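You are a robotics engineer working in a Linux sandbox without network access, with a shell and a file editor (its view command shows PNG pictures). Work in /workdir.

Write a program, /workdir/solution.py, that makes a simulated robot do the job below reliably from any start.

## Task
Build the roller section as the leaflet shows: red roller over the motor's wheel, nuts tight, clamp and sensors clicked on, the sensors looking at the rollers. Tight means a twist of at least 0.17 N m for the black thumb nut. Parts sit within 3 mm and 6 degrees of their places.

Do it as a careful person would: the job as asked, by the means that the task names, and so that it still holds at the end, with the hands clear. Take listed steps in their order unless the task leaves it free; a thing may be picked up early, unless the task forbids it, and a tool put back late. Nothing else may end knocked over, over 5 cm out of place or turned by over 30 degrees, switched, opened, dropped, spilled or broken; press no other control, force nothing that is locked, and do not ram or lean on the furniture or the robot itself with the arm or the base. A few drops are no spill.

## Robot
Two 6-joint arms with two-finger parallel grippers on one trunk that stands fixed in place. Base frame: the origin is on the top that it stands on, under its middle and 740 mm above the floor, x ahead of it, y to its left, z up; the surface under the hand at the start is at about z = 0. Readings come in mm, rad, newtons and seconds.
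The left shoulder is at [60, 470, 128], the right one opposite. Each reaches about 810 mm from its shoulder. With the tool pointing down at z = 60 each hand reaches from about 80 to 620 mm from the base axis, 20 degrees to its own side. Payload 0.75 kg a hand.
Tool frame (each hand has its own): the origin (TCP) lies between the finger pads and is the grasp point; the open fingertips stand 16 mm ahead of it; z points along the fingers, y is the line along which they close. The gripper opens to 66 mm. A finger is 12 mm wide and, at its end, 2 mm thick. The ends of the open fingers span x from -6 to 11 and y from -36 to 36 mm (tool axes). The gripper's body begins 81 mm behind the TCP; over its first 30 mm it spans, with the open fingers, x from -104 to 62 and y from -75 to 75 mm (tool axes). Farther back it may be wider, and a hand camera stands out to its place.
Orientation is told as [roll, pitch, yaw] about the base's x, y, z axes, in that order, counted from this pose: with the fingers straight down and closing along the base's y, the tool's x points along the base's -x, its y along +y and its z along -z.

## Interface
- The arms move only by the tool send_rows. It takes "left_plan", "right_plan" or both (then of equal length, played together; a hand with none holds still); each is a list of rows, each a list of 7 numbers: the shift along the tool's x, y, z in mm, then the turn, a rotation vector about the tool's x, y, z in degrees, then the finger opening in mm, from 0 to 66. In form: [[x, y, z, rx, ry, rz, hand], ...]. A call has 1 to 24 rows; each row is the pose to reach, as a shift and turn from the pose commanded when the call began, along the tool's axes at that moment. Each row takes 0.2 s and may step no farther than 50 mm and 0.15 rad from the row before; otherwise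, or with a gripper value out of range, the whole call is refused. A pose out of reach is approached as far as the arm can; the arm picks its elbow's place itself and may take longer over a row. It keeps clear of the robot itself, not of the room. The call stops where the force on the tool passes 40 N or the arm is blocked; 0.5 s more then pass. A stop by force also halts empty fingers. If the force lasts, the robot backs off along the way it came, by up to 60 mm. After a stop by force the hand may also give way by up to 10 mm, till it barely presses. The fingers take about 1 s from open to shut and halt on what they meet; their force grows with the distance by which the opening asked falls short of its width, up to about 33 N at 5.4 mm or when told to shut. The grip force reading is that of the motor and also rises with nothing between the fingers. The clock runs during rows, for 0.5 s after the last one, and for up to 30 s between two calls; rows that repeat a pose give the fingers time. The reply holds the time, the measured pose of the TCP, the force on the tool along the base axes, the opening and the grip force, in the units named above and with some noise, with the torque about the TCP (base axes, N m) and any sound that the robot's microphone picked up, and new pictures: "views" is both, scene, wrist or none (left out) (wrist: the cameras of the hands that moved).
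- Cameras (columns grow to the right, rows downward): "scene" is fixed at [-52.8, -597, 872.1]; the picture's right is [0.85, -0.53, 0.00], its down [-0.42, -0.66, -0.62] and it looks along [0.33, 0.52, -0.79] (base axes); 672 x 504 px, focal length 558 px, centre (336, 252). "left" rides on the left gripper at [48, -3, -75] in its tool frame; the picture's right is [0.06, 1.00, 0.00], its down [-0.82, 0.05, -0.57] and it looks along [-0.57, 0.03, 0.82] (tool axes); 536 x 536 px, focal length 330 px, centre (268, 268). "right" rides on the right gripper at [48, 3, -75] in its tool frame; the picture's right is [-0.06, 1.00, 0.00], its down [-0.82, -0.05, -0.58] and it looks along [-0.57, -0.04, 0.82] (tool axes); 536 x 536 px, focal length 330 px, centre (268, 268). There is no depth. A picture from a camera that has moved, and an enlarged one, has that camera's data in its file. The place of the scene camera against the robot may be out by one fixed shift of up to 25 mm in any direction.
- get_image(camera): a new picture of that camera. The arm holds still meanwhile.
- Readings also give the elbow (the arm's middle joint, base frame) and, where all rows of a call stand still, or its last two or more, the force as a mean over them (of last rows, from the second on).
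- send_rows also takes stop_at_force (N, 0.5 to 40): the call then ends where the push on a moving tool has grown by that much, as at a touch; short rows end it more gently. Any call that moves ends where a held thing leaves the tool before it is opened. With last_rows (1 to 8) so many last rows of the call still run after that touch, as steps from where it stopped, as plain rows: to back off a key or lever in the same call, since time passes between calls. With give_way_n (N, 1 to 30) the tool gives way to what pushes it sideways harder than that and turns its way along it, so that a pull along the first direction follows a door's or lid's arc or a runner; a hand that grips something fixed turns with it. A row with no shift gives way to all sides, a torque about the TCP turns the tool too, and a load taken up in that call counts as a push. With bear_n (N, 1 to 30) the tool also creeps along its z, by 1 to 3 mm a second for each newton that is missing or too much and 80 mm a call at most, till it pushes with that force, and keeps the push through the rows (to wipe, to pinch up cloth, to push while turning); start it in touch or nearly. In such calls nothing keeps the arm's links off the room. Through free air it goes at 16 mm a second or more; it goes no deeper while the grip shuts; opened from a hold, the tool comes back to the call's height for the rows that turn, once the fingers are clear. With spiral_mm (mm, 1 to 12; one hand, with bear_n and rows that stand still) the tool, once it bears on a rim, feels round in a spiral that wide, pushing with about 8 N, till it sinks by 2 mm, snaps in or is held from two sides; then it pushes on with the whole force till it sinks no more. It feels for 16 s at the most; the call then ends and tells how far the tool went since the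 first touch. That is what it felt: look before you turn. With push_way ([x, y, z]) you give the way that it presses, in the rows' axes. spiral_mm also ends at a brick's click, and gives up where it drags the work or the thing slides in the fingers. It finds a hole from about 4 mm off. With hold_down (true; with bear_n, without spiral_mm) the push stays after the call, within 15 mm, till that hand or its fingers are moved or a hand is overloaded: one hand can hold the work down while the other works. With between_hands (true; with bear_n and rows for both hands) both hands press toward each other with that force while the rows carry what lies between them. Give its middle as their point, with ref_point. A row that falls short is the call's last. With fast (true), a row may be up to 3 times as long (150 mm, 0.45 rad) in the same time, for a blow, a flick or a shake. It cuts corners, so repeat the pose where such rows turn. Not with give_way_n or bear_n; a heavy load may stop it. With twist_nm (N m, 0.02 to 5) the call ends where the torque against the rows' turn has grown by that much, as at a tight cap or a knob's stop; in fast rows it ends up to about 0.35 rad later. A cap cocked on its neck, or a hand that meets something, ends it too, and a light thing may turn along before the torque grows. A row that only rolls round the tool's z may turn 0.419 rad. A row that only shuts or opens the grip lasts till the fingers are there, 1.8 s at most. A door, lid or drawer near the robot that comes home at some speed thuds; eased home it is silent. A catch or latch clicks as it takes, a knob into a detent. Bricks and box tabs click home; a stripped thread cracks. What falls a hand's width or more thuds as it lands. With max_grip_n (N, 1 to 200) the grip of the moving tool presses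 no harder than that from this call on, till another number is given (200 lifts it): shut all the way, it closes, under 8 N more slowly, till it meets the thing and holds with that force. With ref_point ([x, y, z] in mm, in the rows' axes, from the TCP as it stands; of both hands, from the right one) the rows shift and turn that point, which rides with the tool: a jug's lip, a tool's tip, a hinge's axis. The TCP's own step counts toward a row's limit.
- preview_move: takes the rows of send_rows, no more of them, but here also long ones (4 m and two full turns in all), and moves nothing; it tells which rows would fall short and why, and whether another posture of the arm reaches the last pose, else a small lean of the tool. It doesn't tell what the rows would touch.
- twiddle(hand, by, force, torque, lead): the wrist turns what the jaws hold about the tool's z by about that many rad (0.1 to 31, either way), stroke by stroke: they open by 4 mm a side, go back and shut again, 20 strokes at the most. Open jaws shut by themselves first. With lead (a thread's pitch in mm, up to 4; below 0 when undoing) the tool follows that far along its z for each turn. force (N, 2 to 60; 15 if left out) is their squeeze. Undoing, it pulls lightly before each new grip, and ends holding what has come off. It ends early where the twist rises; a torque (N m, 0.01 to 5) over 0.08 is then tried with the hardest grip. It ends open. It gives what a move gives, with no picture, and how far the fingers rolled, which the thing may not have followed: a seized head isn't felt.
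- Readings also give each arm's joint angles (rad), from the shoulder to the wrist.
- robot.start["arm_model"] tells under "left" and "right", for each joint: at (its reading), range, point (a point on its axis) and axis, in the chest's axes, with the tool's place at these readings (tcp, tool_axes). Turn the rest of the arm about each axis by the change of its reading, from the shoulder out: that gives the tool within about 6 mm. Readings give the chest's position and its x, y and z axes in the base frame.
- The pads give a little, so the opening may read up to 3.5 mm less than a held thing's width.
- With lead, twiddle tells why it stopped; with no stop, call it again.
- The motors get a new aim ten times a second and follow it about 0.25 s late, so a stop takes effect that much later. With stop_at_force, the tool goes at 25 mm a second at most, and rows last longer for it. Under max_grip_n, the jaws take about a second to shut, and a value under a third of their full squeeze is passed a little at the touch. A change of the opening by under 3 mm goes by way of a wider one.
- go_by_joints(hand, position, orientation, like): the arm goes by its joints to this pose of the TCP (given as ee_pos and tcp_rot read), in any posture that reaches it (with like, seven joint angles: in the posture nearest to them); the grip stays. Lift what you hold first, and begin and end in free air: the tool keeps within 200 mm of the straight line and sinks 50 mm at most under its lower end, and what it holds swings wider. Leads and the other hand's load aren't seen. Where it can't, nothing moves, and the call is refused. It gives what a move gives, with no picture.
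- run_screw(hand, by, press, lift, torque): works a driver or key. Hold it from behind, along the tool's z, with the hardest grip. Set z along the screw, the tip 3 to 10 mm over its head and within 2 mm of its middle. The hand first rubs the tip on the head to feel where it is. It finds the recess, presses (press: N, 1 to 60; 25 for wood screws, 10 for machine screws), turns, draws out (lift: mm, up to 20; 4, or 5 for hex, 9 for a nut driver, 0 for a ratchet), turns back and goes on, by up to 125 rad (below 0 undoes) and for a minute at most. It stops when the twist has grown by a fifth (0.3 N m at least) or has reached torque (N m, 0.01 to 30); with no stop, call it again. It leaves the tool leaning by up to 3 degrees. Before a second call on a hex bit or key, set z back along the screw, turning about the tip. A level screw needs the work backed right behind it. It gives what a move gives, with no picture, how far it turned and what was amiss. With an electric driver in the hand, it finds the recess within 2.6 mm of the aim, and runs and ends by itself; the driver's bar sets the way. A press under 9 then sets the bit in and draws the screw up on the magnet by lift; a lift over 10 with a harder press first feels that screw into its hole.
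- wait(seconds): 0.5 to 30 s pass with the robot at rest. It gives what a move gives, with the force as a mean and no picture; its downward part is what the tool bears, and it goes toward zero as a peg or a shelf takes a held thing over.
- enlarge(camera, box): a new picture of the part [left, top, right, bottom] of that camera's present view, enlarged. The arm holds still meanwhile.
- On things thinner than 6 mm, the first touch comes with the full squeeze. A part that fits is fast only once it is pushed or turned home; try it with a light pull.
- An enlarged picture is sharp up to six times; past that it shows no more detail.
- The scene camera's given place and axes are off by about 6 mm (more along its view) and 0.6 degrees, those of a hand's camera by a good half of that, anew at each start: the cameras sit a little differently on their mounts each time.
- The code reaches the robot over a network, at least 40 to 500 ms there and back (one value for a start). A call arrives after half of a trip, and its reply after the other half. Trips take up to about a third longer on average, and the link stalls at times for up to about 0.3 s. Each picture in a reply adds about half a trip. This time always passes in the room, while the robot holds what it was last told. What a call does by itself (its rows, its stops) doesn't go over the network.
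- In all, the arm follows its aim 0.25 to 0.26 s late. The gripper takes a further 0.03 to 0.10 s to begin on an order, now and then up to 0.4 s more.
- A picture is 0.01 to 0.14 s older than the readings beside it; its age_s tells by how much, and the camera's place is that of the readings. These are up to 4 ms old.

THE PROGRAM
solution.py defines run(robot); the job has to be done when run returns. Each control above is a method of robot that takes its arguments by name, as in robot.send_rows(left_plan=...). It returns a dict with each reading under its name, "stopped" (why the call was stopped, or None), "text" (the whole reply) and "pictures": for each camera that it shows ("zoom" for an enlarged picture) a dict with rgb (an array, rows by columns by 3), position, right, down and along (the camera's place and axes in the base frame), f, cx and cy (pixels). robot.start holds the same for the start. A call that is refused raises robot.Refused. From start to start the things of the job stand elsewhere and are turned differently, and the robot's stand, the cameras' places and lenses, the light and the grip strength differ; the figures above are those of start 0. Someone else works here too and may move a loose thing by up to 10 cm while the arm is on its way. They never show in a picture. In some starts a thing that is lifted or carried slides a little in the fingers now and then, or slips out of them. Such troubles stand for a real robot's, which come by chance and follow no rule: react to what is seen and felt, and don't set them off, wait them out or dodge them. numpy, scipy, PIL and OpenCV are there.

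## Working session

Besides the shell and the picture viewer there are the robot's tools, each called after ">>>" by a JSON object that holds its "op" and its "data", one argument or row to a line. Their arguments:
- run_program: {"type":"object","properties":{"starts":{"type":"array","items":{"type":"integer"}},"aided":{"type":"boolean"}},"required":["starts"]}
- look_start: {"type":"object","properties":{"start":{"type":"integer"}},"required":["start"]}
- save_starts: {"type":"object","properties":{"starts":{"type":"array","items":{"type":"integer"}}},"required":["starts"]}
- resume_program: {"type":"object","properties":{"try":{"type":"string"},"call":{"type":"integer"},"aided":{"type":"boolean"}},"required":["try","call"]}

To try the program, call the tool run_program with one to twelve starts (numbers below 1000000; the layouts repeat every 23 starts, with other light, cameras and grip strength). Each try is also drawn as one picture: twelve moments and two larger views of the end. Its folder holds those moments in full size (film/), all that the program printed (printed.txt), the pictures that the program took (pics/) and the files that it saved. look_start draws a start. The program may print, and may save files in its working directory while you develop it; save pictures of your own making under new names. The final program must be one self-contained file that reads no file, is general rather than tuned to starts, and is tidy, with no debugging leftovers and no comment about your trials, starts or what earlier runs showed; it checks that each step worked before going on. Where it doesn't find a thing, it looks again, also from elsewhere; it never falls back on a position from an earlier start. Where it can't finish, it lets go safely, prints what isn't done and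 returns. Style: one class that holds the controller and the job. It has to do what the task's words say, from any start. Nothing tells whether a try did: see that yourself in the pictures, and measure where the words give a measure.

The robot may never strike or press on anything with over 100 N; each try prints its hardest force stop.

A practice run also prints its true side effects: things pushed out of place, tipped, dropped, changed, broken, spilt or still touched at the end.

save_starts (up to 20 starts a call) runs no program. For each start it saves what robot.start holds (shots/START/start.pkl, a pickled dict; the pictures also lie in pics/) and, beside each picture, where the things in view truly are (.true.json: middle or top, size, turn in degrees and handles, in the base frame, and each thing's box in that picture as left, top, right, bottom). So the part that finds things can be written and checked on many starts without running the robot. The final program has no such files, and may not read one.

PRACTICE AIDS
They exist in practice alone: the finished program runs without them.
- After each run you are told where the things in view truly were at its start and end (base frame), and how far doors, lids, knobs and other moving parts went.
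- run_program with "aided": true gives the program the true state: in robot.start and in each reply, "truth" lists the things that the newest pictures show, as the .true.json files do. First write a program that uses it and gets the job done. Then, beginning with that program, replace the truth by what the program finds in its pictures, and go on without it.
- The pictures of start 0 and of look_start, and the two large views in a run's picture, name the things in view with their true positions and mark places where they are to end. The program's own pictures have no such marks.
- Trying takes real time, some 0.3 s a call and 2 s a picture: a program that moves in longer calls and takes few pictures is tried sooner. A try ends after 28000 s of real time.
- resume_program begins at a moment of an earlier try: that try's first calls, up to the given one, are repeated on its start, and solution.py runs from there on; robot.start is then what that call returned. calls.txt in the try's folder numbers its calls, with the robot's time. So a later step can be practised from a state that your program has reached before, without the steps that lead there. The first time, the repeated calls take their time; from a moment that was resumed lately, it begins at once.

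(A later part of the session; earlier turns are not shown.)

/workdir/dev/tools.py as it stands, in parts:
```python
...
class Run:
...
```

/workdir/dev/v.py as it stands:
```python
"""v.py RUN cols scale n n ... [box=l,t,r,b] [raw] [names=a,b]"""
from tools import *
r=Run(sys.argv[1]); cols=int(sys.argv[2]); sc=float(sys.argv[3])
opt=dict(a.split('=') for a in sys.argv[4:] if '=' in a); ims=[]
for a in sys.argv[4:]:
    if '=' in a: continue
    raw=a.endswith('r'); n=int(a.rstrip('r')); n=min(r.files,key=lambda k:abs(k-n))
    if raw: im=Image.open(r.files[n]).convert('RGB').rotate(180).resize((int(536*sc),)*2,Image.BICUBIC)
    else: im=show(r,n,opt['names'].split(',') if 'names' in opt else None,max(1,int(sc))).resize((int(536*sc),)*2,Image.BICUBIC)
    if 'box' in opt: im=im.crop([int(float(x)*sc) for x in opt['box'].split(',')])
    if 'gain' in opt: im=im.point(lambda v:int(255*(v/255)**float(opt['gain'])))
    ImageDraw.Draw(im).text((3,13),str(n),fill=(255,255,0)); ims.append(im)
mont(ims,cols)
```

```bash
cd /workdir/runs/021_start66; awk 'NR>=940 && NR<=1010' dev.txt | cut -c1-190 | grep -vE 'pic .* (red|nut|sensor|stop|rail|plate) ' | head -70; awk 'NR>=1225 && NR<=1262' dev.txt | cut -c1-190
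```

```text
   pic [1231] l steel roller sup 0.54 n 68 move [0.03 -0.09 0.38 | 0.07 -0.00 0.03] sd [0.07 0.11 0.45 | 0.22 0.26 0.15] 
   pic [1231] l steel roller sup 0.55 n 68 move [-0.00 0.01 -0.02 | 0.05 -0.00 -0.00] sd [0.05 0.09 0.33 | 0.20 0.26 0.10] 
   pic [1233] l steel roller sup 0.49 n 82 move [0.15 0.09 -0.06 | 0.14 0.00 0.07] sd [0.06 0.08 0.37 | 0.18 0.26 0.10] 
   pic [1235] l steel roller sup 0.43 n 98 move [0.09 0.00 -0.21 | 0.01 0.01 0.07] sd [0.06 0.10 0.34 | 0.17 0.26 0.09] 
   picked False
#1236 t=2223 cpu=134 pick left steel roller cost 2.14 [228.15 381.84 23.84 | 0.02 -0.28 8.79] w 22 at [225.23 381.39  15.32] aside 0 
   pic [1238] l steel roller sup 0.68 n 71 move [-0.16 0.09 0.07 | -0.09 0.00 -0.03] sd [0.18 0.10 0.46 | 0.21 0.26 0.15] 
   pic [1238] l steel roller sup 0.58 n 68 move [0.13 -0.13 0.10 | 0.02 -0.00 0.02] sd [0.07 0.11 0.43 | 0.22 0.26 0.15] 
   pic [1238] l steel roller sup 0.58 n 68 move [-0.00 0.00 -0.01 | 0.01 -0.00 -0.00] sd [0.05 0.08 0.32 | 0.20 0.26 0.10] 
   pic [1240] l steel roller sup 0.43 n 79 move [-0.25 0.08 -0.15 | 0.10 -0.02 0.06] sd [0.06 0.09 0.36 | 0.19 0.26 0.10] 
   picked False
#1241 t=2234 cpu=136 pick left steel roller cost 2.14 [228.02 381.70 23.92 | 0.02 -0.31 8.81] w 22 at [225.1  381.25  15.4 ] aside 0 
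   pic [1243] l steel roller sup 0.71 n 68 move [0.28 0.24 0.07 | -0.05 0.00 -0.01] sd [0.18 0.10 0.45 | 0.21 0.26 0.15] 
   pic [1243] l steel roller sup 0.56 n 72 move [-0.26 -0.24 0.15 | 0.03 -0.00 0.02] sd [0.06 0.11 0.45 | 0.22 0.26 0.14] 
   pic [1243] l steel roller sup 0.56 n 72 move [0.00 -0.00 0.00 | 0.01 -0.00 -0.01] sd [0.05 0.08 0.33 | 0.20 0.26 0.10] 
   pic [1245] l steel roller sup 0.45 n 86 move [0.42 0.38 -0.18 | 0.11 0.02 0.04] sd [0.06 0.08 0.33 | 0.18 0.26 0.10] 
   pic [1247] l steel roller sup 0.44 n 104 move [-0.19 0.11 -0.49 | 0.06 -0.01 0.02] sd [0.06 0.08 0.30 | 0.17 0.26 0.09] 
   picked False
#1248 t=2250 cpu=139 pick left steel roller cost 2.14 [227.90 381.76 23.93 | 0.03 -0.41 8.85] w 22 at [225.   381.3   15.41] aside 0 
   pic [1250] l steel roller sup 0.69 n 70 move [0.17 -0.06 0.12 | 0.01 -0.00 -0.04] sd [0.18 0.10 0.46 | 0.22 0.26 0.15] 
   pic [1250] l steel roller sup 0.61 n 73 move [-0.18 0.05 -0.09 | 0.01 0.00 -0.19] sd [0.06 0.10 0.47 | 0.22 0.26 0.14] 
   pic [1250] l steel roller sup 0.60 n 73 move [-0.00 -0.00 0.00 | 0.01 -0.00 0.01] sd [0.05 0.08 0.34 | 0.20 0.26 0.10] 
   pic [1252] l steel roller sup 0.47 n 89 move [0.21 0.01 -0.12 | 0.08 0.01 0.06] sd [0.06 0.08 0.33 | 0.19 0.26 0.10] 
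   pic [1254] l steel roller sup 0.43 n 99 move [0.11 0.04 0.24 | -0.07 0.01 0.03] sd [0.06 0.10 0.36 | 0.17 0.26 0.10] 
   picked False
#1255 t=2265 cpu=142 pick left steel roller cost 2.14 [227.92 381.83 23.79 | 0.04 -0.47 8.72] w 22 at [225.02 381.39  15.26] aside 0 
   pic [1257] l steel roller sup 0.64 n 70 move [0.22 -0.16 -0.05 | -0.08 0.00 0.05] sd [0.19 0.11 0.47 | 0.21 0.26 0.15] 
   pic [1257] l steel roller sup 0.57 n 71 move [-0.05 0.14 0.25 | 0.06 -0.00 0.03] sd [0.06 0.11 0.45 | 0.22 0.26 0.14] 
   pic [1257] l steel roller sup 0.57 n 71 move [-0.00 0.01 -0.01 | 0.04 -0.00 -0.00] sd [0.05 0.08 0.33 | 0.20 0.26 0.10] 
   pic [1259] l steel roller sup 0.46 n 87 move [0.12 0.03 -0.12 | 0.11 0.00 0.09] sd [0.06 0.08 0.37 | 0.18 0.26 0.10] 
   pic [1261] l steel roller sup 0.43 n 97 move [0.16 -0.04 -0.44 | -0.01 0.02 0.08] sd [0.06 0.10 0.35 | 0.17 0.26 0.09] 
   picked False
#1262 t=2280 cpu=144 pick left steel roller cost 2.14 [228.01 381.85 23.95 | 0.05 -0.61 8.81] w 22 at [225.14 381.4   15.42] aside 0 
   pic [1264] l steel roller sup 0.73 n 69 move [-0.03 0.10 0.06 | -0.03 0.00 -0.10] sd [0.19 0.09 0.47 | 0.21 0.26 0.15] 
   pic [1264] l steel roller sup 0.60 n 67 move [-0.02 -0.28 0.33 | -0.04 0.00 -0.09] sd [0.06 0.10 0.45 | 0.22 0.26 0.14] 
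   pic [1264] l steel roller sup 0.60 n 67 move [-0.00 -0.01 0.02 | -0.03 0.00 0.00] sd [0.05 0.07 0.33 | 0.20 0.26 0.10] 
   pic [1266] l steel roller sup 0.49 n 85 move [0.02 0.10 -0.12 | 0.07 -0.00 0.07] sd [0.06 0.08 0.36 | 0.19 0.26 0.10] 
   pic [1268] l steel roller sup 0.42 n 100 move [0.09 -0.03 0.07 | -0.08 0.01 0.04] sd [0.06 0.11 0.38 | 0.18 0.26 0.10] 
   picked False
#1269 t=2296 cpu=148 pick left steel roller cost 2.14 [227.79 381.84 24.18 | 0.05 -0.61 8.78] w 22 at [224.92 381.39  15.64] aside 0 
   pic [1271] l steel roller sup 0.66 n 69 move [-0.09 -0.05 0.23 | -0.05 -0.00 0.09] sd [0.21 0.11 0.52 | 0.21 0.26 0.15] 
   pic [1271] l steel roller sup 0.56 n 69 move [0.01 0.18 -0.43 | 0.04 -0.00 -0.06] sd [0.07 0.11 0.47 | 0.22 0.26 0.14] 
   pic [1271] l steel roller sup 0.56 n 69 move [-0.00 0.01 -0.03 | 0.03 -0.00 0.00] sd [0.05 0.08 0.35 | 0.20 0.26 0.10] 
   pic [1273] l steel roller sup 0.45 n 82 move [0.02 0.11 -0.02 | 0.05 -0.00 0.10] sd [0.06 0.09 0.37 | 0.19 0.26 0.10] 
   picked False
#1274 t=2308 cpu=150 pick left steel roller cost 2.15 [227.96 381.84 23.78 | 0.05 -0.66 8.72] w 22 at [225.09 381.4   15.24] aside 0 
   pic [1276] l steel roller sup 0.68 n 68 move [-0.13 -0.15 -0.24 | -0.05 0.00 -0.10] sd [0.19 0.11 0.50 | 0.21 0.26 0.15] 
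   pic [1276] l steel roller sup 0.52 n 68 move [0.11 0.04 -0.14 | 0.05 -0.00 0.08] sd [0.08 0.11 0.51 | 0.21 0.26 0.16] 
   pic [1276] l steel roller sup 0.53 n 68 move [0.01 0.01 -0.02 | 0.04 -0.00 -0.01] sd [0.06 0.08 0.37 | 0.19 0.26 0.11] 
   pic [1278] l steel roller sup 0.48 n 88 move [0.01 0.09 0.17 | 0.03 -0.00 0.04] sd [0.06 0.08 0.39 | 0.18 0.26 0.10] 
   pic [1280] l steel roller sup 0.45 n 97 move [-0.11 -0.02 -0.31 | -0.08 -0.00 0.08] sd [0.06 0.10 0.34 | 0.17 0.26 0.09] 
   picked False
  !! fetch: the steel roller can't be picked up
  !!! mount RuntimeError the steel roller can't be picked up
#1281 t=2323 cpu=151 recover
#1281 t=2323 cpu=151 start_afresh left 25
==== again 11 steel roller call 1283
#1283 t=2326 cpu=152 fetch steel roller 
#1283 t=2326 cpu=153 pick left steel roller cost 3.11 [220.25 431.15 24.23 | 0.02 -0.23 8.48] w 22 at [217.31 430.72  15.71] aside 0 
   pic [1285] l steel roller sup 0.64 n 68 move [0.08 0.01 -0.09 | 0.03 -0.00 0.17] sd [0.06 0.11 0.44 | 0.22 0.25 0.13] 
   pic [1285] l steel roller sup 0.65 n 68 move [0.00 0.01 -0.02 | 0.02 -0.00 -0.00] sd [0.04 0.08 0.32 | 0.19 0.25 0.09] 
   pic [1287] l steel roller sup 0.60 n 78 move [-0.00 -0.04 -0.24 | 0.08 -0.00 0.04] sd [0.05 0.08 0.31 | 0.18 0.25 0.09] 
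   pic [1289] l steel roller sup 0.50 n 102 move [-0.15 0.28 -0.51 | -0.04 -0.00 0.11] sd [0.05 0.08 0.28 | 0.16 0.25 0.09] 
   pic [1437] r plate sup 0.75 n 66 move [0.22 -0.33 -0.07 | -0.03 -0.03 -0.05] sd [0.23 0.11 0.38 | 0.16 0.11 0.06] 
   pic [1437] r pink frame sup 0.80 n 54 move [-0.06 0.01 -0.17 | 0.03 -0.01 0.01] sd [0.22 0.08 0.33 | 0.14 0.11 0.04] 
   pic [1437] r rail sup 0.82 n 140 move [-0.23 -0.00 -0.02 | 0.01 0.69 -0.03] sd [0.79 0.17 0.47 | 0.89 0.21 0.04] 
   pic [1437] r rail sup 0.83 n 138 move [-0.08 0.01 -0.10 | 0.05 0.85 -0.02] sd [2.00 0.36 1.17 | 1.85 0.32 0.04] wide
   held in plate [0.50 -34.81 60.46 | 0.34 0.12 0.19] F [-5.8, -12.7, -1.0] w 10.7
#1437 t=2636 cpu=189 release right
   #1438 fingers 22.0 -> 21.7 0.0
#1439 t=2641 cpu=189 inspect right rail
   pic [1441] r plate sup 0.94 n 74 move [0.04 -0.15 0.04 | -0.01 -0.01 0.04] sd [0.38 0.15 0.44 | 0.12 0.10 0.05] 
   pic [1441] r rail sup 0.86 n 95 move [0.03 0.11 0.01 | -0.07 0.03 0.21] sd [0.55 0.33 0.57 | 1.70 0.25 0.05] 
   pic [1441] r rail sup 0.85 n 98 move [0.19 0.30 0.00 | 0.87 0.15 0.22] sd [1.64 0.94 1.79 | 4.84 0.54 0.05] wide
==== step 16 stop call 1441
#1441 t=2644 cpu=190 fetch stop 
#1441 t=2644 cpu=190 pick right stop cost 3.20 [586.51 -386.06 21.96 | 0.72 -7.98 10.35] w 14 at [ 585.78 -386.2     0.  ] aside 0 
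   pic [1444] r stop sup 0.96 n 130 move [-0.32 -0.31 -0.11 | -0.17 -0.00 0.15] sd [0.09 0.11 0.31 | 0.20 0.25 0.08] 
   pic [1444] r stop sup 0.96 n 130 move [-0.00 -0.03 0.04 | -0.07 -0.00 -0.00] sd [0.08 0.09 0.25 | 0.17 0.25 0.06] 
   pic [1446] r stop sup 0.91 n 162 move [0.07 -0.22 -0.26 | 0.02 0.02 0.00] sd [0.08 0.10 0.22 | 0.15 0.23 0.06] 
   pic [1448] r stop sup 0.84 n 172 move [-0.12 -0.02 -0.19 | 0.03 0.02 0.00] sd [0.07 0.09 0.19 | 0.13 0.22 0.05] 
   #1450 servo 2 calls from [-0.55 -0.65 -0.66 | 0.02 -0.34 -0.07] to [-0.13 0.27 -0.90 | 0.25 -0.69 0.36]
   #1451 fingers 0 -> 12.5 33.3
   pic [1452] r stop sup 0.82 n 144 move [-0.03 0.44 0.10 | 0.13 0.04 -0.25] sd [0.10 0.10 0.18 | 0.17 0.33 0.07] 
   picked True
#1452 t=2666 cpu=191 insert right  
   #1453 send_rows: stopped in row 8 (right hand): the force on the tool passed its limit at 40 N (the readings are from after the stop); the commanded pose is now the measured one stopped i
  !! insert: the right arm didn't get there: stopped in row 8 (right hand): the force on the tool passed its limit at 40 N (the readings are from after the stop); the commanded pose is now t
  !!! mount RuntimeError the right arm didn't get there: stopped in row 8 (right hand): the force on the tool passed its limit at 40 N (the readings are from after the stop); the commanded p
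#1453 t=2669 cpu=192 recover
#1453 t=2669 cpu=192 start_afresh right 25
#1455 t=2672 cpu=192 set_down right 
   pic [1458] r stop sup 0.91 n 145 move [-0.02 0.01 -0.09 | 0.15 0.25 0.18] sd [0.17 0.11 0.21 | 0.19 0.57 0.07] 
   pic [1458] r stop sup 0.91 n 145 move [-0.05 0.04 -0.15 | 0.19 0.37 0.19] sd [0.20 0.13 0.26 | 0.22 0.67 0.07] wide
#1459 t=2687 cpu=193 release right
   #1460 fingers 24.0 -> 23.8 0.0
==== again 16 stop call 1461
#1461 t=2690 cpu=193 fetch stop 
#1461 t=2690 cpu=194 pick right stop cost 2.06 [165.00 33.49 21.00 | 0.00 0.00 90.18] w 14 at [165.01  30.49   0.  ] aside 0 
   pic [1463] r stop sup 0.98 n 123 move [0.13 -0.21 -0.44 | -0.01 -0.00 0.08] sd [0.08 0.13 0.32 | 0.24 0.25 0.08] 
   pic [1463] r stop sup 0.98 n 123 move [0.00 0.02 -0.06 | 0.03 -0.00 0.00] sd [0.08 0.11 0.27 | 0.23 0.25 0.05] 
```

```bash
cd /workdir/dev; python - <<'E'
from tools import *
r=Run('021_start66')
for n,name,k,rep in r.log['calls']:
    if 1450<=n<=1456:
        print(n,name,rep['right_ee_pos'],rep['right_tcp_rot'],rep['right_joint angles'],rep['right_ft_force'],rep['right_elbow'])
        if n==1453: print(np.round(k['right_plan'],1)); print(rep['text'][:600])
for d in r.log['drive']:
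    if d['n']==1453: print(d['q0']); print(d['path'][:12]); print(d['q'])
E
python v.py 021_start66 3 1 1233 1235 1235r 1444r 1452r 1458r
```

```text
1450 send_rows [590.4, -382.8, 24.6] [0.003, -0.152, 0.194] [0.159, 0.646, 0.0, 1.299, 0.009, 1.047, -0.038] [-8.1, -1.9, -1.9] [284.2, -433.4, 332.0]
1451 send_rows [590.7, -383.1, 25.0] [0.002, -0.152, 0.197] [0.161, 0.646, 0.0, 1.297, 0.009, 1.047, -0.042] [-8.2, -0.9, 0.1] [284.2, -433.4, 332.0]
1452 send_rows [590.8, -383.0, 25.2] [0.002, -0.153, 0.197] [0.161, 0.646, 0.0, 1.297, 0.009, 1.047, -0.042] [-7.8, -1.6, 0.4] [284.2, -433.4, 332.0]
1453 send_rows [576.4, -380.6, 77.1] [0.01, -0.042, 0.189] [0.168, 0.616, 0.0, 1.162, 0.012, 1.321, -0.024] [-9.8, -2.9, -2.9] [279.9, -429.6, 336.9]
[[  -7.9   -0.4  -26.5    0.1   -1.3    0.1    0. ]
 [ -10.9   -0.3  -49.2    0.1   -1.3    0.     0. ]
 [ -14.5   -0.2  -76.1    0.1   -1.3    0.     0. ]
 [ -17.4   -0.1  -98.8    0.1   -1.3   -0.     0. ]
 [ -19.5   -0.1 -114.6    0.1   -1.3   -0.     0. ]
 [  -4.3    2.6 -110.7    0.2   -0.5    0.     0. ]
 [   9.2    5.3 -112.4    0.2   -0.4    0.     0. ]
 [  25.9    8.6 -114.4    0.2   -0.4    0.     0. ]
 [  45.6   12.5 -116.8    0.2   -0.3    0.1    0. ]
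 [  66.4   16.7 -119.5    0.1   -0.3    0.1    0. ]
 [  86.    20.6 -122.     0.1   -0.2    0.1    0. ]
 [ 102.7   23.9 -124.2    0.1   -0.2    0.1    0. ]
 [ 116.2   26.6 -125.9    0.1   -0.2    0.1    0. ]
 [ 127.5   28.8 -127.4    0.    -0.1    0.1    0. ]
 [ 132.    45.3 -128.3   -0.1    0.3    0.6    0. ]
 [ 136.1   63.3 -129.2   -0.2    0.5    1.2    0. ]
 [ 140.8   83.8 -130.3   -0.4    0.7    1.9    0. ]
 [ 141.9  108.9 -126.    -0.3    1.5    2.8    0. ]
 [ 148.1  136.2 -127.6   -0.4    1.7    3.7    0. ]
 [ 154.9  166.1 -129.5   -0.4    1.9    4.7    0. ]]
t: 2668.8
left_ee_pos: [282.0, 395.1, 191.7]
left_tcp_rot: [-0.075, 0.008, -0.311]
left_ft_force: [-0.3, 0.5, -0.3]
left_wrist_torque: [0.03, 0.01, 0.01]
left_width: 66.0
left_finger_force: 0.0
left_joint angles: [0.264, -0.398, 0.0, 2.093, 0.075, 1.463, -0.056]
left_elbow: [1.0, 484.6, 426.3]
right_ee_pos: [576.4, -380.6, 77.1]
right_tcp_rot: [0.01, -0.042, 0.189]
right_ft_force: [-9.8, -2.9, -2.9]
right_wrist_torque: [-0.09, -0.12, 0.06]
right_width: 12.5
right_finger_force: 32.6
right_joint angles: [0.168, 0.616, 0.0, 1.162, 0.012, 1.321, -0.024]
right_elbow: [279.9, -429.6, 336.9]
right jo
1454 send_rows [579.4, -380.7, 115.2] [0.007, -0.07, 0.188] [0.168, 0.581, 0.0, 1.096, 0.009, 1.396, -0.024] [-6.3, -2.4, -3.5] [274.8, -433.8, 347.6]
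1455 go_by_joints [579.5, -380.7, 115.3] [0.007, -0.07, 0.188] [0.168, 0.581, 0.0, 1.094, 0.009, 1.396, -0.024] [8.1, 1.6, 1.8] [274.8, -433.8, 347.6]
1456 send_rows [319.9, -199.4, 129.5] [0.009, -0.106, 0.799] [0.801, 0.037, 0.0, 1.866, 0.01, 1.134, -0.003] [-6.1, -6.9, -0.9] [108.2, -420.1, 426.5]
[ 0.16  0.65  1.3   0.01  1.05 -0.04]
[[ 0.16  0.63  1.28  0.01  1.09 -0.04]
 [ 0.16  0.6   1.24  0.01  1.15 -0.04]
 [ 0.16  0.58  1.19  0.01  1.22 -0.04]
 [ 0.16  0.56  1.14  0.01  1.29 -0.04]
 [ 0.16  0.55  1.1   0.01  1.34 -0.04]
 [ 0.16  0.51  1.18  0.01  1.31 -0.04]
 [ 0.17  0.46  1.26  0.01  1.27 -0.03]
 [ 0.17  0.39  1.36  0.01  1.24 -0.03]
 [ 0.18  0.33  1.46  0.01  1.2  -0.02]
 [ 0.19  0.26  1.57  0.    1.16 -0.01]
 [ 0.2   0.19  1.66  0.    1.14  0.  ]
 [ 0.21  0.14  1.73  0.    1.12  0.01]]
[ 0.17  0.62  1.16  0.01  1.32 -0.02]
```

View /tmp/a.png

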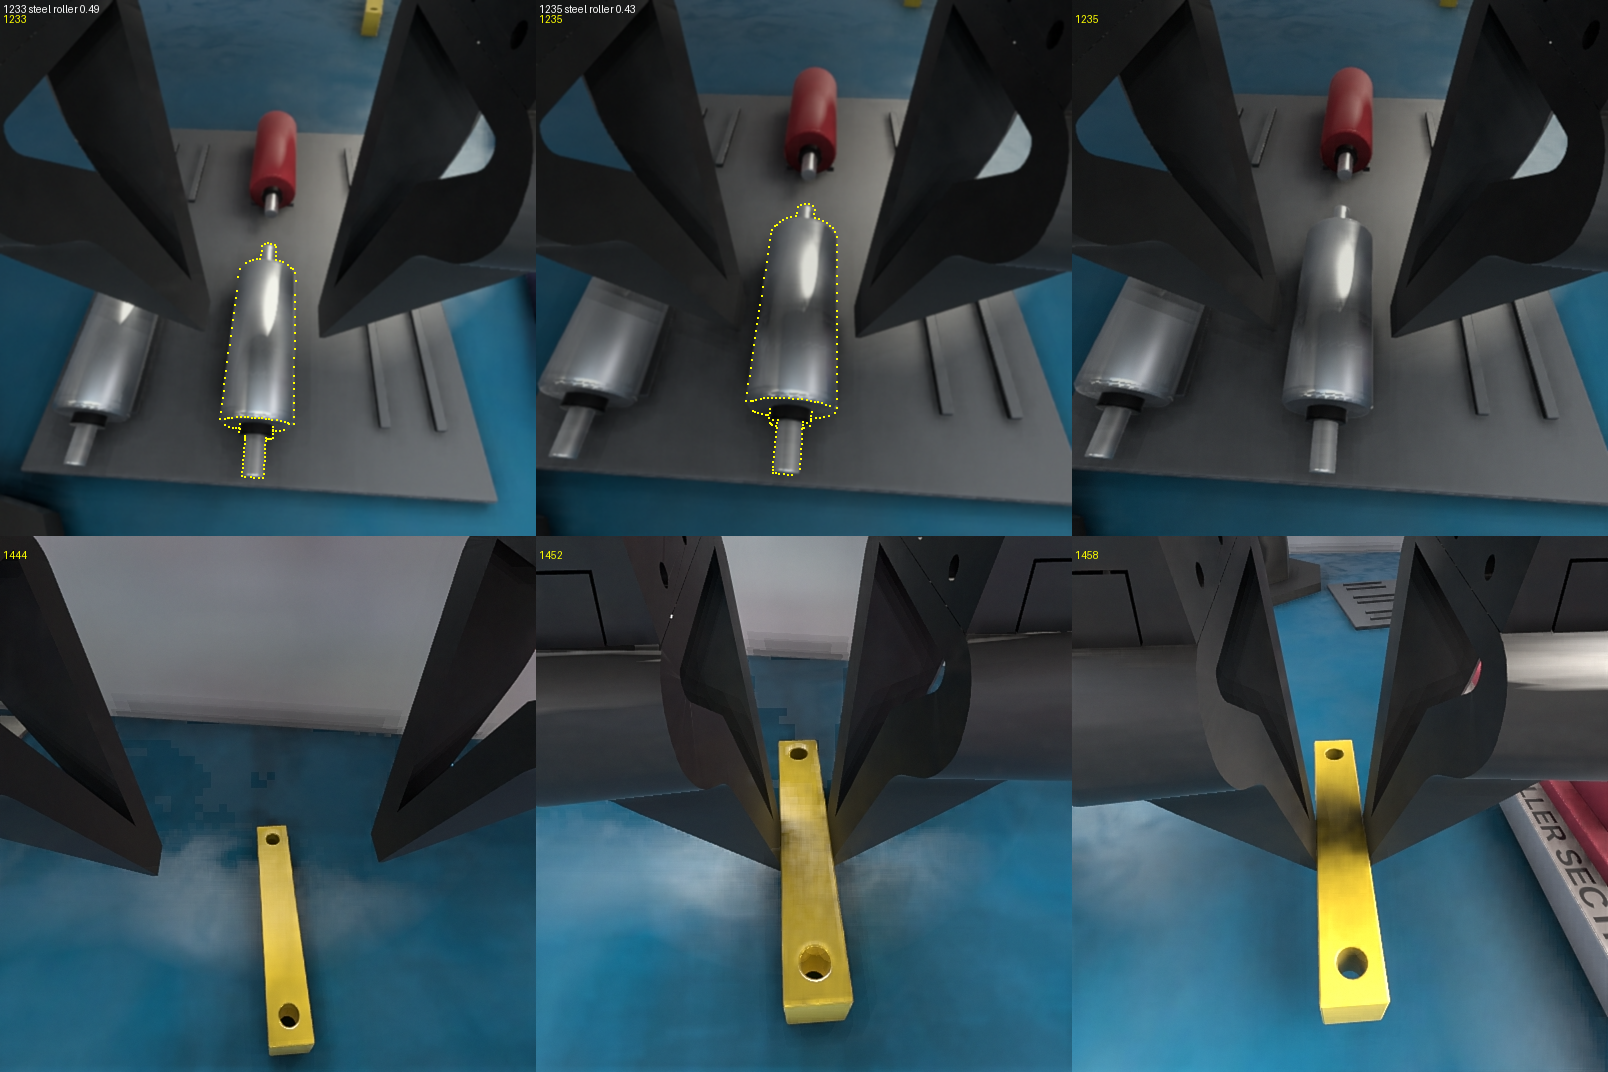

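```bash
cd /workdir/src; wc -l *.py; cat c1_belief.py
```

```text
   256 a_geometry.py
   171 ab_models.py
   209 b_vision.py
   105 bb_spot.py
     9 build.py
   189 c1_belief.py
   234 c2_move.py
   119 c3_find.py
   398 c4_job.py
    15 experiments.py
   127 experiments_old.py
   103 hook.py
   101 hook_old.py
  2036 total
# ------------------------------------------------------------------------------------------ job
STIFFNESS = np.array([43.0, 265.0, 227.0, 10.0, 37.0, 10.4])  # N m/rad of each joint's servo
SAG = np.array([0.0, 2.45, 1.9, 10.0, 3.0, 0.0]) * 1e-3  # rad per N m of weight
FRICTION = np.array([2.2, 10.0, 6.6, 2.5, 3.0, 2.9]) * 1e-3  # rad that an aim must lead for the joint to move
SCATTER = np.array([1.1, 1.2, 2.2, 1.8, 2.0, 1.8]) * 1e-3  # rad by which a small move misses
DRAG_COV = np.array([np.diag([f / 2, f / 4]) ** 2 for f in FRICTION])  # of the middle and the size of that lead
SLACK = spread(0.6, 0.15)  # what the arm's model leaves unexplained
SLIP = spread((4, 0.7, 4), (2, 10, 2))  # how a part may slide in the fingers
GRIP = spread(0.3, (1.0, 1.0, 0.5))  # how a part may settle in the fingers as it is lifted
WIDE, PLAY, GAP = 66.0, 12.0, 3.5  # the widest opening, that to spare around a part, the height of the last look
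STROKE, TIGHT = np.radians(92), 0.23  # how far a nut is turned at a time, and the twist (N m) that it has to take
TRIES = 7
NUDGES = [(0, 0), (0, 0), (0.7, 0), (-0.7, 0), (0, 0.6), (0, -0.6), (0, 0), (1.4, 0), (-1.4, 0),
          (0.8, 0.8), (-0.8, -0.8), (0.8, -0.8), (-0.8, 0.8)]  # where to feel for a seat, along the tool's x and y
PLACES = [(460, 210, 0), (530, 400, 0), (350, 350, 0), (200, 300, 0), (290, 250, 90), (290, 420, 30), (420, 330, 60),
          (600, 330, 0), (170, 200, 60), (170, 40, 0), (450, 60, 0), (420, 500, 0)]  # where to look: x, y and yaw


class RollerSection:
    """The controller and the job. A step that fails raises RuntimeError."""

    def __init__(self, robot):
        self.robot = robot
        self.cov, self.nodes = np.zeros((0, 0)), []
        self.arms = [self.new_arm(side) for side in ("left", "right")]
        self.plate = self.new_node(np.eye(4), SLACK, name="plate", kind=PLATE, known=False)
        self.parts = [self.new_node(np.eye(4), SLACK, name=name, kind=kind, known=False, astray=False, seat=None,
                                    homes=[]) for name, kind in KINDS.items() for _ in range(kind.count)]
        self.clicked, self.mishaps, self.done = False, [], 0
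        self.read(robot.start)

    # ------------------------------------------------------------ what is believed
    def new_node(self, T, cov, parent=None, **more):
        """A pose in the filter, told in its parent's axes."""
        node = Bag(T=T, parent=parent, span=slice(len(self.cov), len(self.cov) + len(cov)), **more)
        self.cov = block_diag(self.cov, cov)
        self.nodes.append(node)
        return node

    def new_arm(self, side):
        start = self.robot.start
        arm = Bag(side=side, sign=1 if side == "left" else -1, chain=read_chain(start, side), q=None, aim=None,
                  opening=WIDE, held=None, grasp=None, parked=False)
        arm.foot, arm.drag, arm.drag_cov = arm.chain.point[0] * (1, 1, 0), np.zeros((6, 2)), DRAG_COV.copy()
        arm.mount = inv(self.tool_reading(start, side)) @ as_picture(start["pictures"][side]).told
        errors = np.r_[np.radians([0.7, 0.7, 0.7, 2, 2, 2.5]), [0.004] * 6, np.radians([0.05, 0.2, 0.5, 0.5])]
        arm.wrist = self.new_node(None, np.diag(errors ** 2), arm=arm, errors=np.zeros(len(errors)))
        arm.tool = self.new_node(np.eye(4), SLACK, arm.wrist)
        arm.camera = self.new_node(arm.mount, spread((2.6, 2.6, 5), 0.22), arm.tool)
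        return arm

    def bend(self, arm, q):
        """How the true joint angles depend on the arm's error terms."""
        return np.c_[np.eye(6), np.diag(q - arm.chain.at), np.diag(weight_torques(arm.chain, q))[:, 1:5]]

    def slopes(self, node):
        """A node's pose in the base frame, and its Jacobian by the filter's state."""
        G = np.zeros((6, len(self.cov)))
        if node is None:
            return np.eye(4), G
        if node.T is None:
            bend = self.bend(node.arm, node.arm.q)
            T, J, _ = forward(node.arm.chain, node.arm.q + bend @ node.errors)
            G[:, node.span] = adjoint(pose(turn=T[:3, :3].T)) @ J @ bend
            return T, G
        T, G = self.slopes(node.parent)
        G = adjoint(inv(node.T)) @ G
        G[:, node.span] += np.eye(6)
        return T @ node.T, G

    def where(self, node):
        return self.slopes(node)[0]

    def relative(self, node, viewer):
        """A node's pose in another's axes, with its Jacobian."""
        (A, GA), (B, GB) = self.slopes(viewer), self.slopes(node)
        T = inv(A) @ B
        return T, GB - adjoint(inv(T)) @ GA

    def loosen(self, node, cov):
        self.cov[node.span, node.span] += cov

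    def restart(self, node, parent, T, cov):
        """Forgets what was believed about a node."""
        node.parent, node.T = parent, T
        self.cov[node.span] = self.cov[:, node.span] = 0
        self.loosen(node, cov)

    def attach(self, node, parent):
        """From now on the node moves with this parent."""
        A = np.eye(len(self.cov))
        node.T, A[node.span] = self.relative(node, parent)
        node.parent, self.cov = parent, A @ self.cov @ A.T

    def things(self):
        return [node for node in [self.plate] + self.parts if node.known]

    def loose(self, name=None):
        """The known parts that lie about."""
        return [part for part in self.parts if part.known and part.parent is None and name in (None, part.name)]

    def scene(self, arm, but=None):
        """The fingers and the known things, in the axes of the arm's camera. Rollers lie on a dark tray."""
        view = inv(self.where(arm.camera))
        others = [node for node in self.things() if node is not but]
        scene = [(fingers(round(arm.width * 2) / 2), inv(arm.camera.T))]
        scene += [(node.kind.model, view @ self.where(node)) for node in others]
        for node in others + [but]:
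            if node and node.parent is None and ON_TRAY in node.kind.rests and -2 < node.T[2, 3] - ON_TRAY < 6:
                scene.append((TRAY, view @ flat(*node.T[:2, 3], 0, yaw_of(node.T @ turned(z=90)) - 90)))
        return scene

    def measure(self, arm, picture, node, more=0.0, search=None):
        """Fits a node's model to a picture, where the filter expects it; more widens that expectation."""
        T, H = self.relative(node, arm.camera)
        if node is arm.tool:
            model, others = fingers(round(arm.width, 1), "black"), self.scene(arm)[1:]
        else:
            model, others = node.kind.model, self.scene(arm, node)
        S = H @ self.cov @ H.T + more + spread(0.02, 0.005)
        found = fit(picture, model, T, S, others, search)
        found.node, found.more, found.H, found.S, found.move = node, more, H, S, six(inv(T) @ found.T)
        return found

    def accept(self, found):
        """Takes a measurement into the filter."""
        self.loosen(found.node, found.more)
        gain = self.cov @ found.H.T @ np.linalg.inv(found.S)
        change = gain @ found.move
        self.cov -= gain @ (found.S - found.cov) @ gain.T
        self.cov = (self.cov + self.cov.T) / 2
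        for node in self.nodes:
            if node.T is None:
                node.errors = node.errors + change[node.span]
            else:
                node.T = node.T @ step(change[node.span])

    def observe(self, arm, picture, node, least=0.55, search=None):
        """Measures a node and, where the picture bears it out, takes that in."""
        found = self.measure(arm, picture, node, search=search)
        if found.support > least:
            self.accept(found)
        return found.support > least

    def follow(self, arm, picture, part, more):
        """Measures a part that should have stayed put but may have shifted, with this covariance. Returns its support."""
        firm, free = self.measure(arm, picture, part), self.measure(arm, picture, part, more)
        pixels = np.percentile(np.abs(free.slopes @ six(inv(firm.T) @ free.T)), 90)
        found = free if free.support > firm.support + (0.05 if pixels > 1.5 else 0.12) else firm
        if found.support > 0.3:
            self.accept(found)
        return found.support

    # ------------------------------------------------------------ readings and pictures
    @staticmethod
    def tool_reading(reply, side):
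        return pose(reply[side + "_ee_pos"], Rotation.from_euler("xyz", reply[side + "_tcp_rot"]).as_matrix() @ TOOL_DOWN)

    def read(self, reply):
        """Takes in a reply's readings; the joint angles are sharpened by the tool's pose."""
        self.reply = reply
        for sound in re.findall(r"snap|pop", str(reply.get("heard"))):
            self.clicked = sound == "snap"
        for arm in self.arms:
            q = np.array(reply[arm.side + "_joint angles"], float)[JOINTS]
            T, J, _ = forward(arm.chain, q)
            weights = np.r_[[1 / 0.07] * 3, [1 / 0.0006] * 3]
            rows = np.vstack([J * weights[:, None], np.eye(6) / 0.0005])
            miss = np.r_[between(T, self.tool_reading(reply, arm.side)) * weights, np.zeros(6)]
            self.arrive(arm, q + np.linalg.lstsq(rows, miss, rcond=None)[0])
            arm.width = float(reply[arm.side + "_width"])
        return reply

    def arrive(self, arm, q):
        """The farther an arm has gone, the less its local errors are known."""
        if arm.q is not None:
            gone = length((q - arm.q) * (1.5, 1.5, 0.7, 1, 0.7, 0.4))
            keep, span = np.exp(-gone / 0.8), arm.tool.span
            arm.tool.T = step(six(arm.tool.T) * keep)
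            self.cov[span] *= keep
            self.cov[:, span] *= keep
            self.loosen(arm.tool, (1 - keep ** 2) * SLACK)
            arm.drag_cov += DRAG_COV * (0.004 + 0.24 * min(gone, 1))
        arm.q = q

    def look(self, arm):
        """A new picture of the hand's camera, with fresh readings."""
        self.read(self.robot.send_rows(**{arm.side + "_plan": [[0, 0, 0, 0, 0, 0, arm.opening]]}, views="wrist"))
        return as_picture(self.reply["pictures"][arm.side])
```

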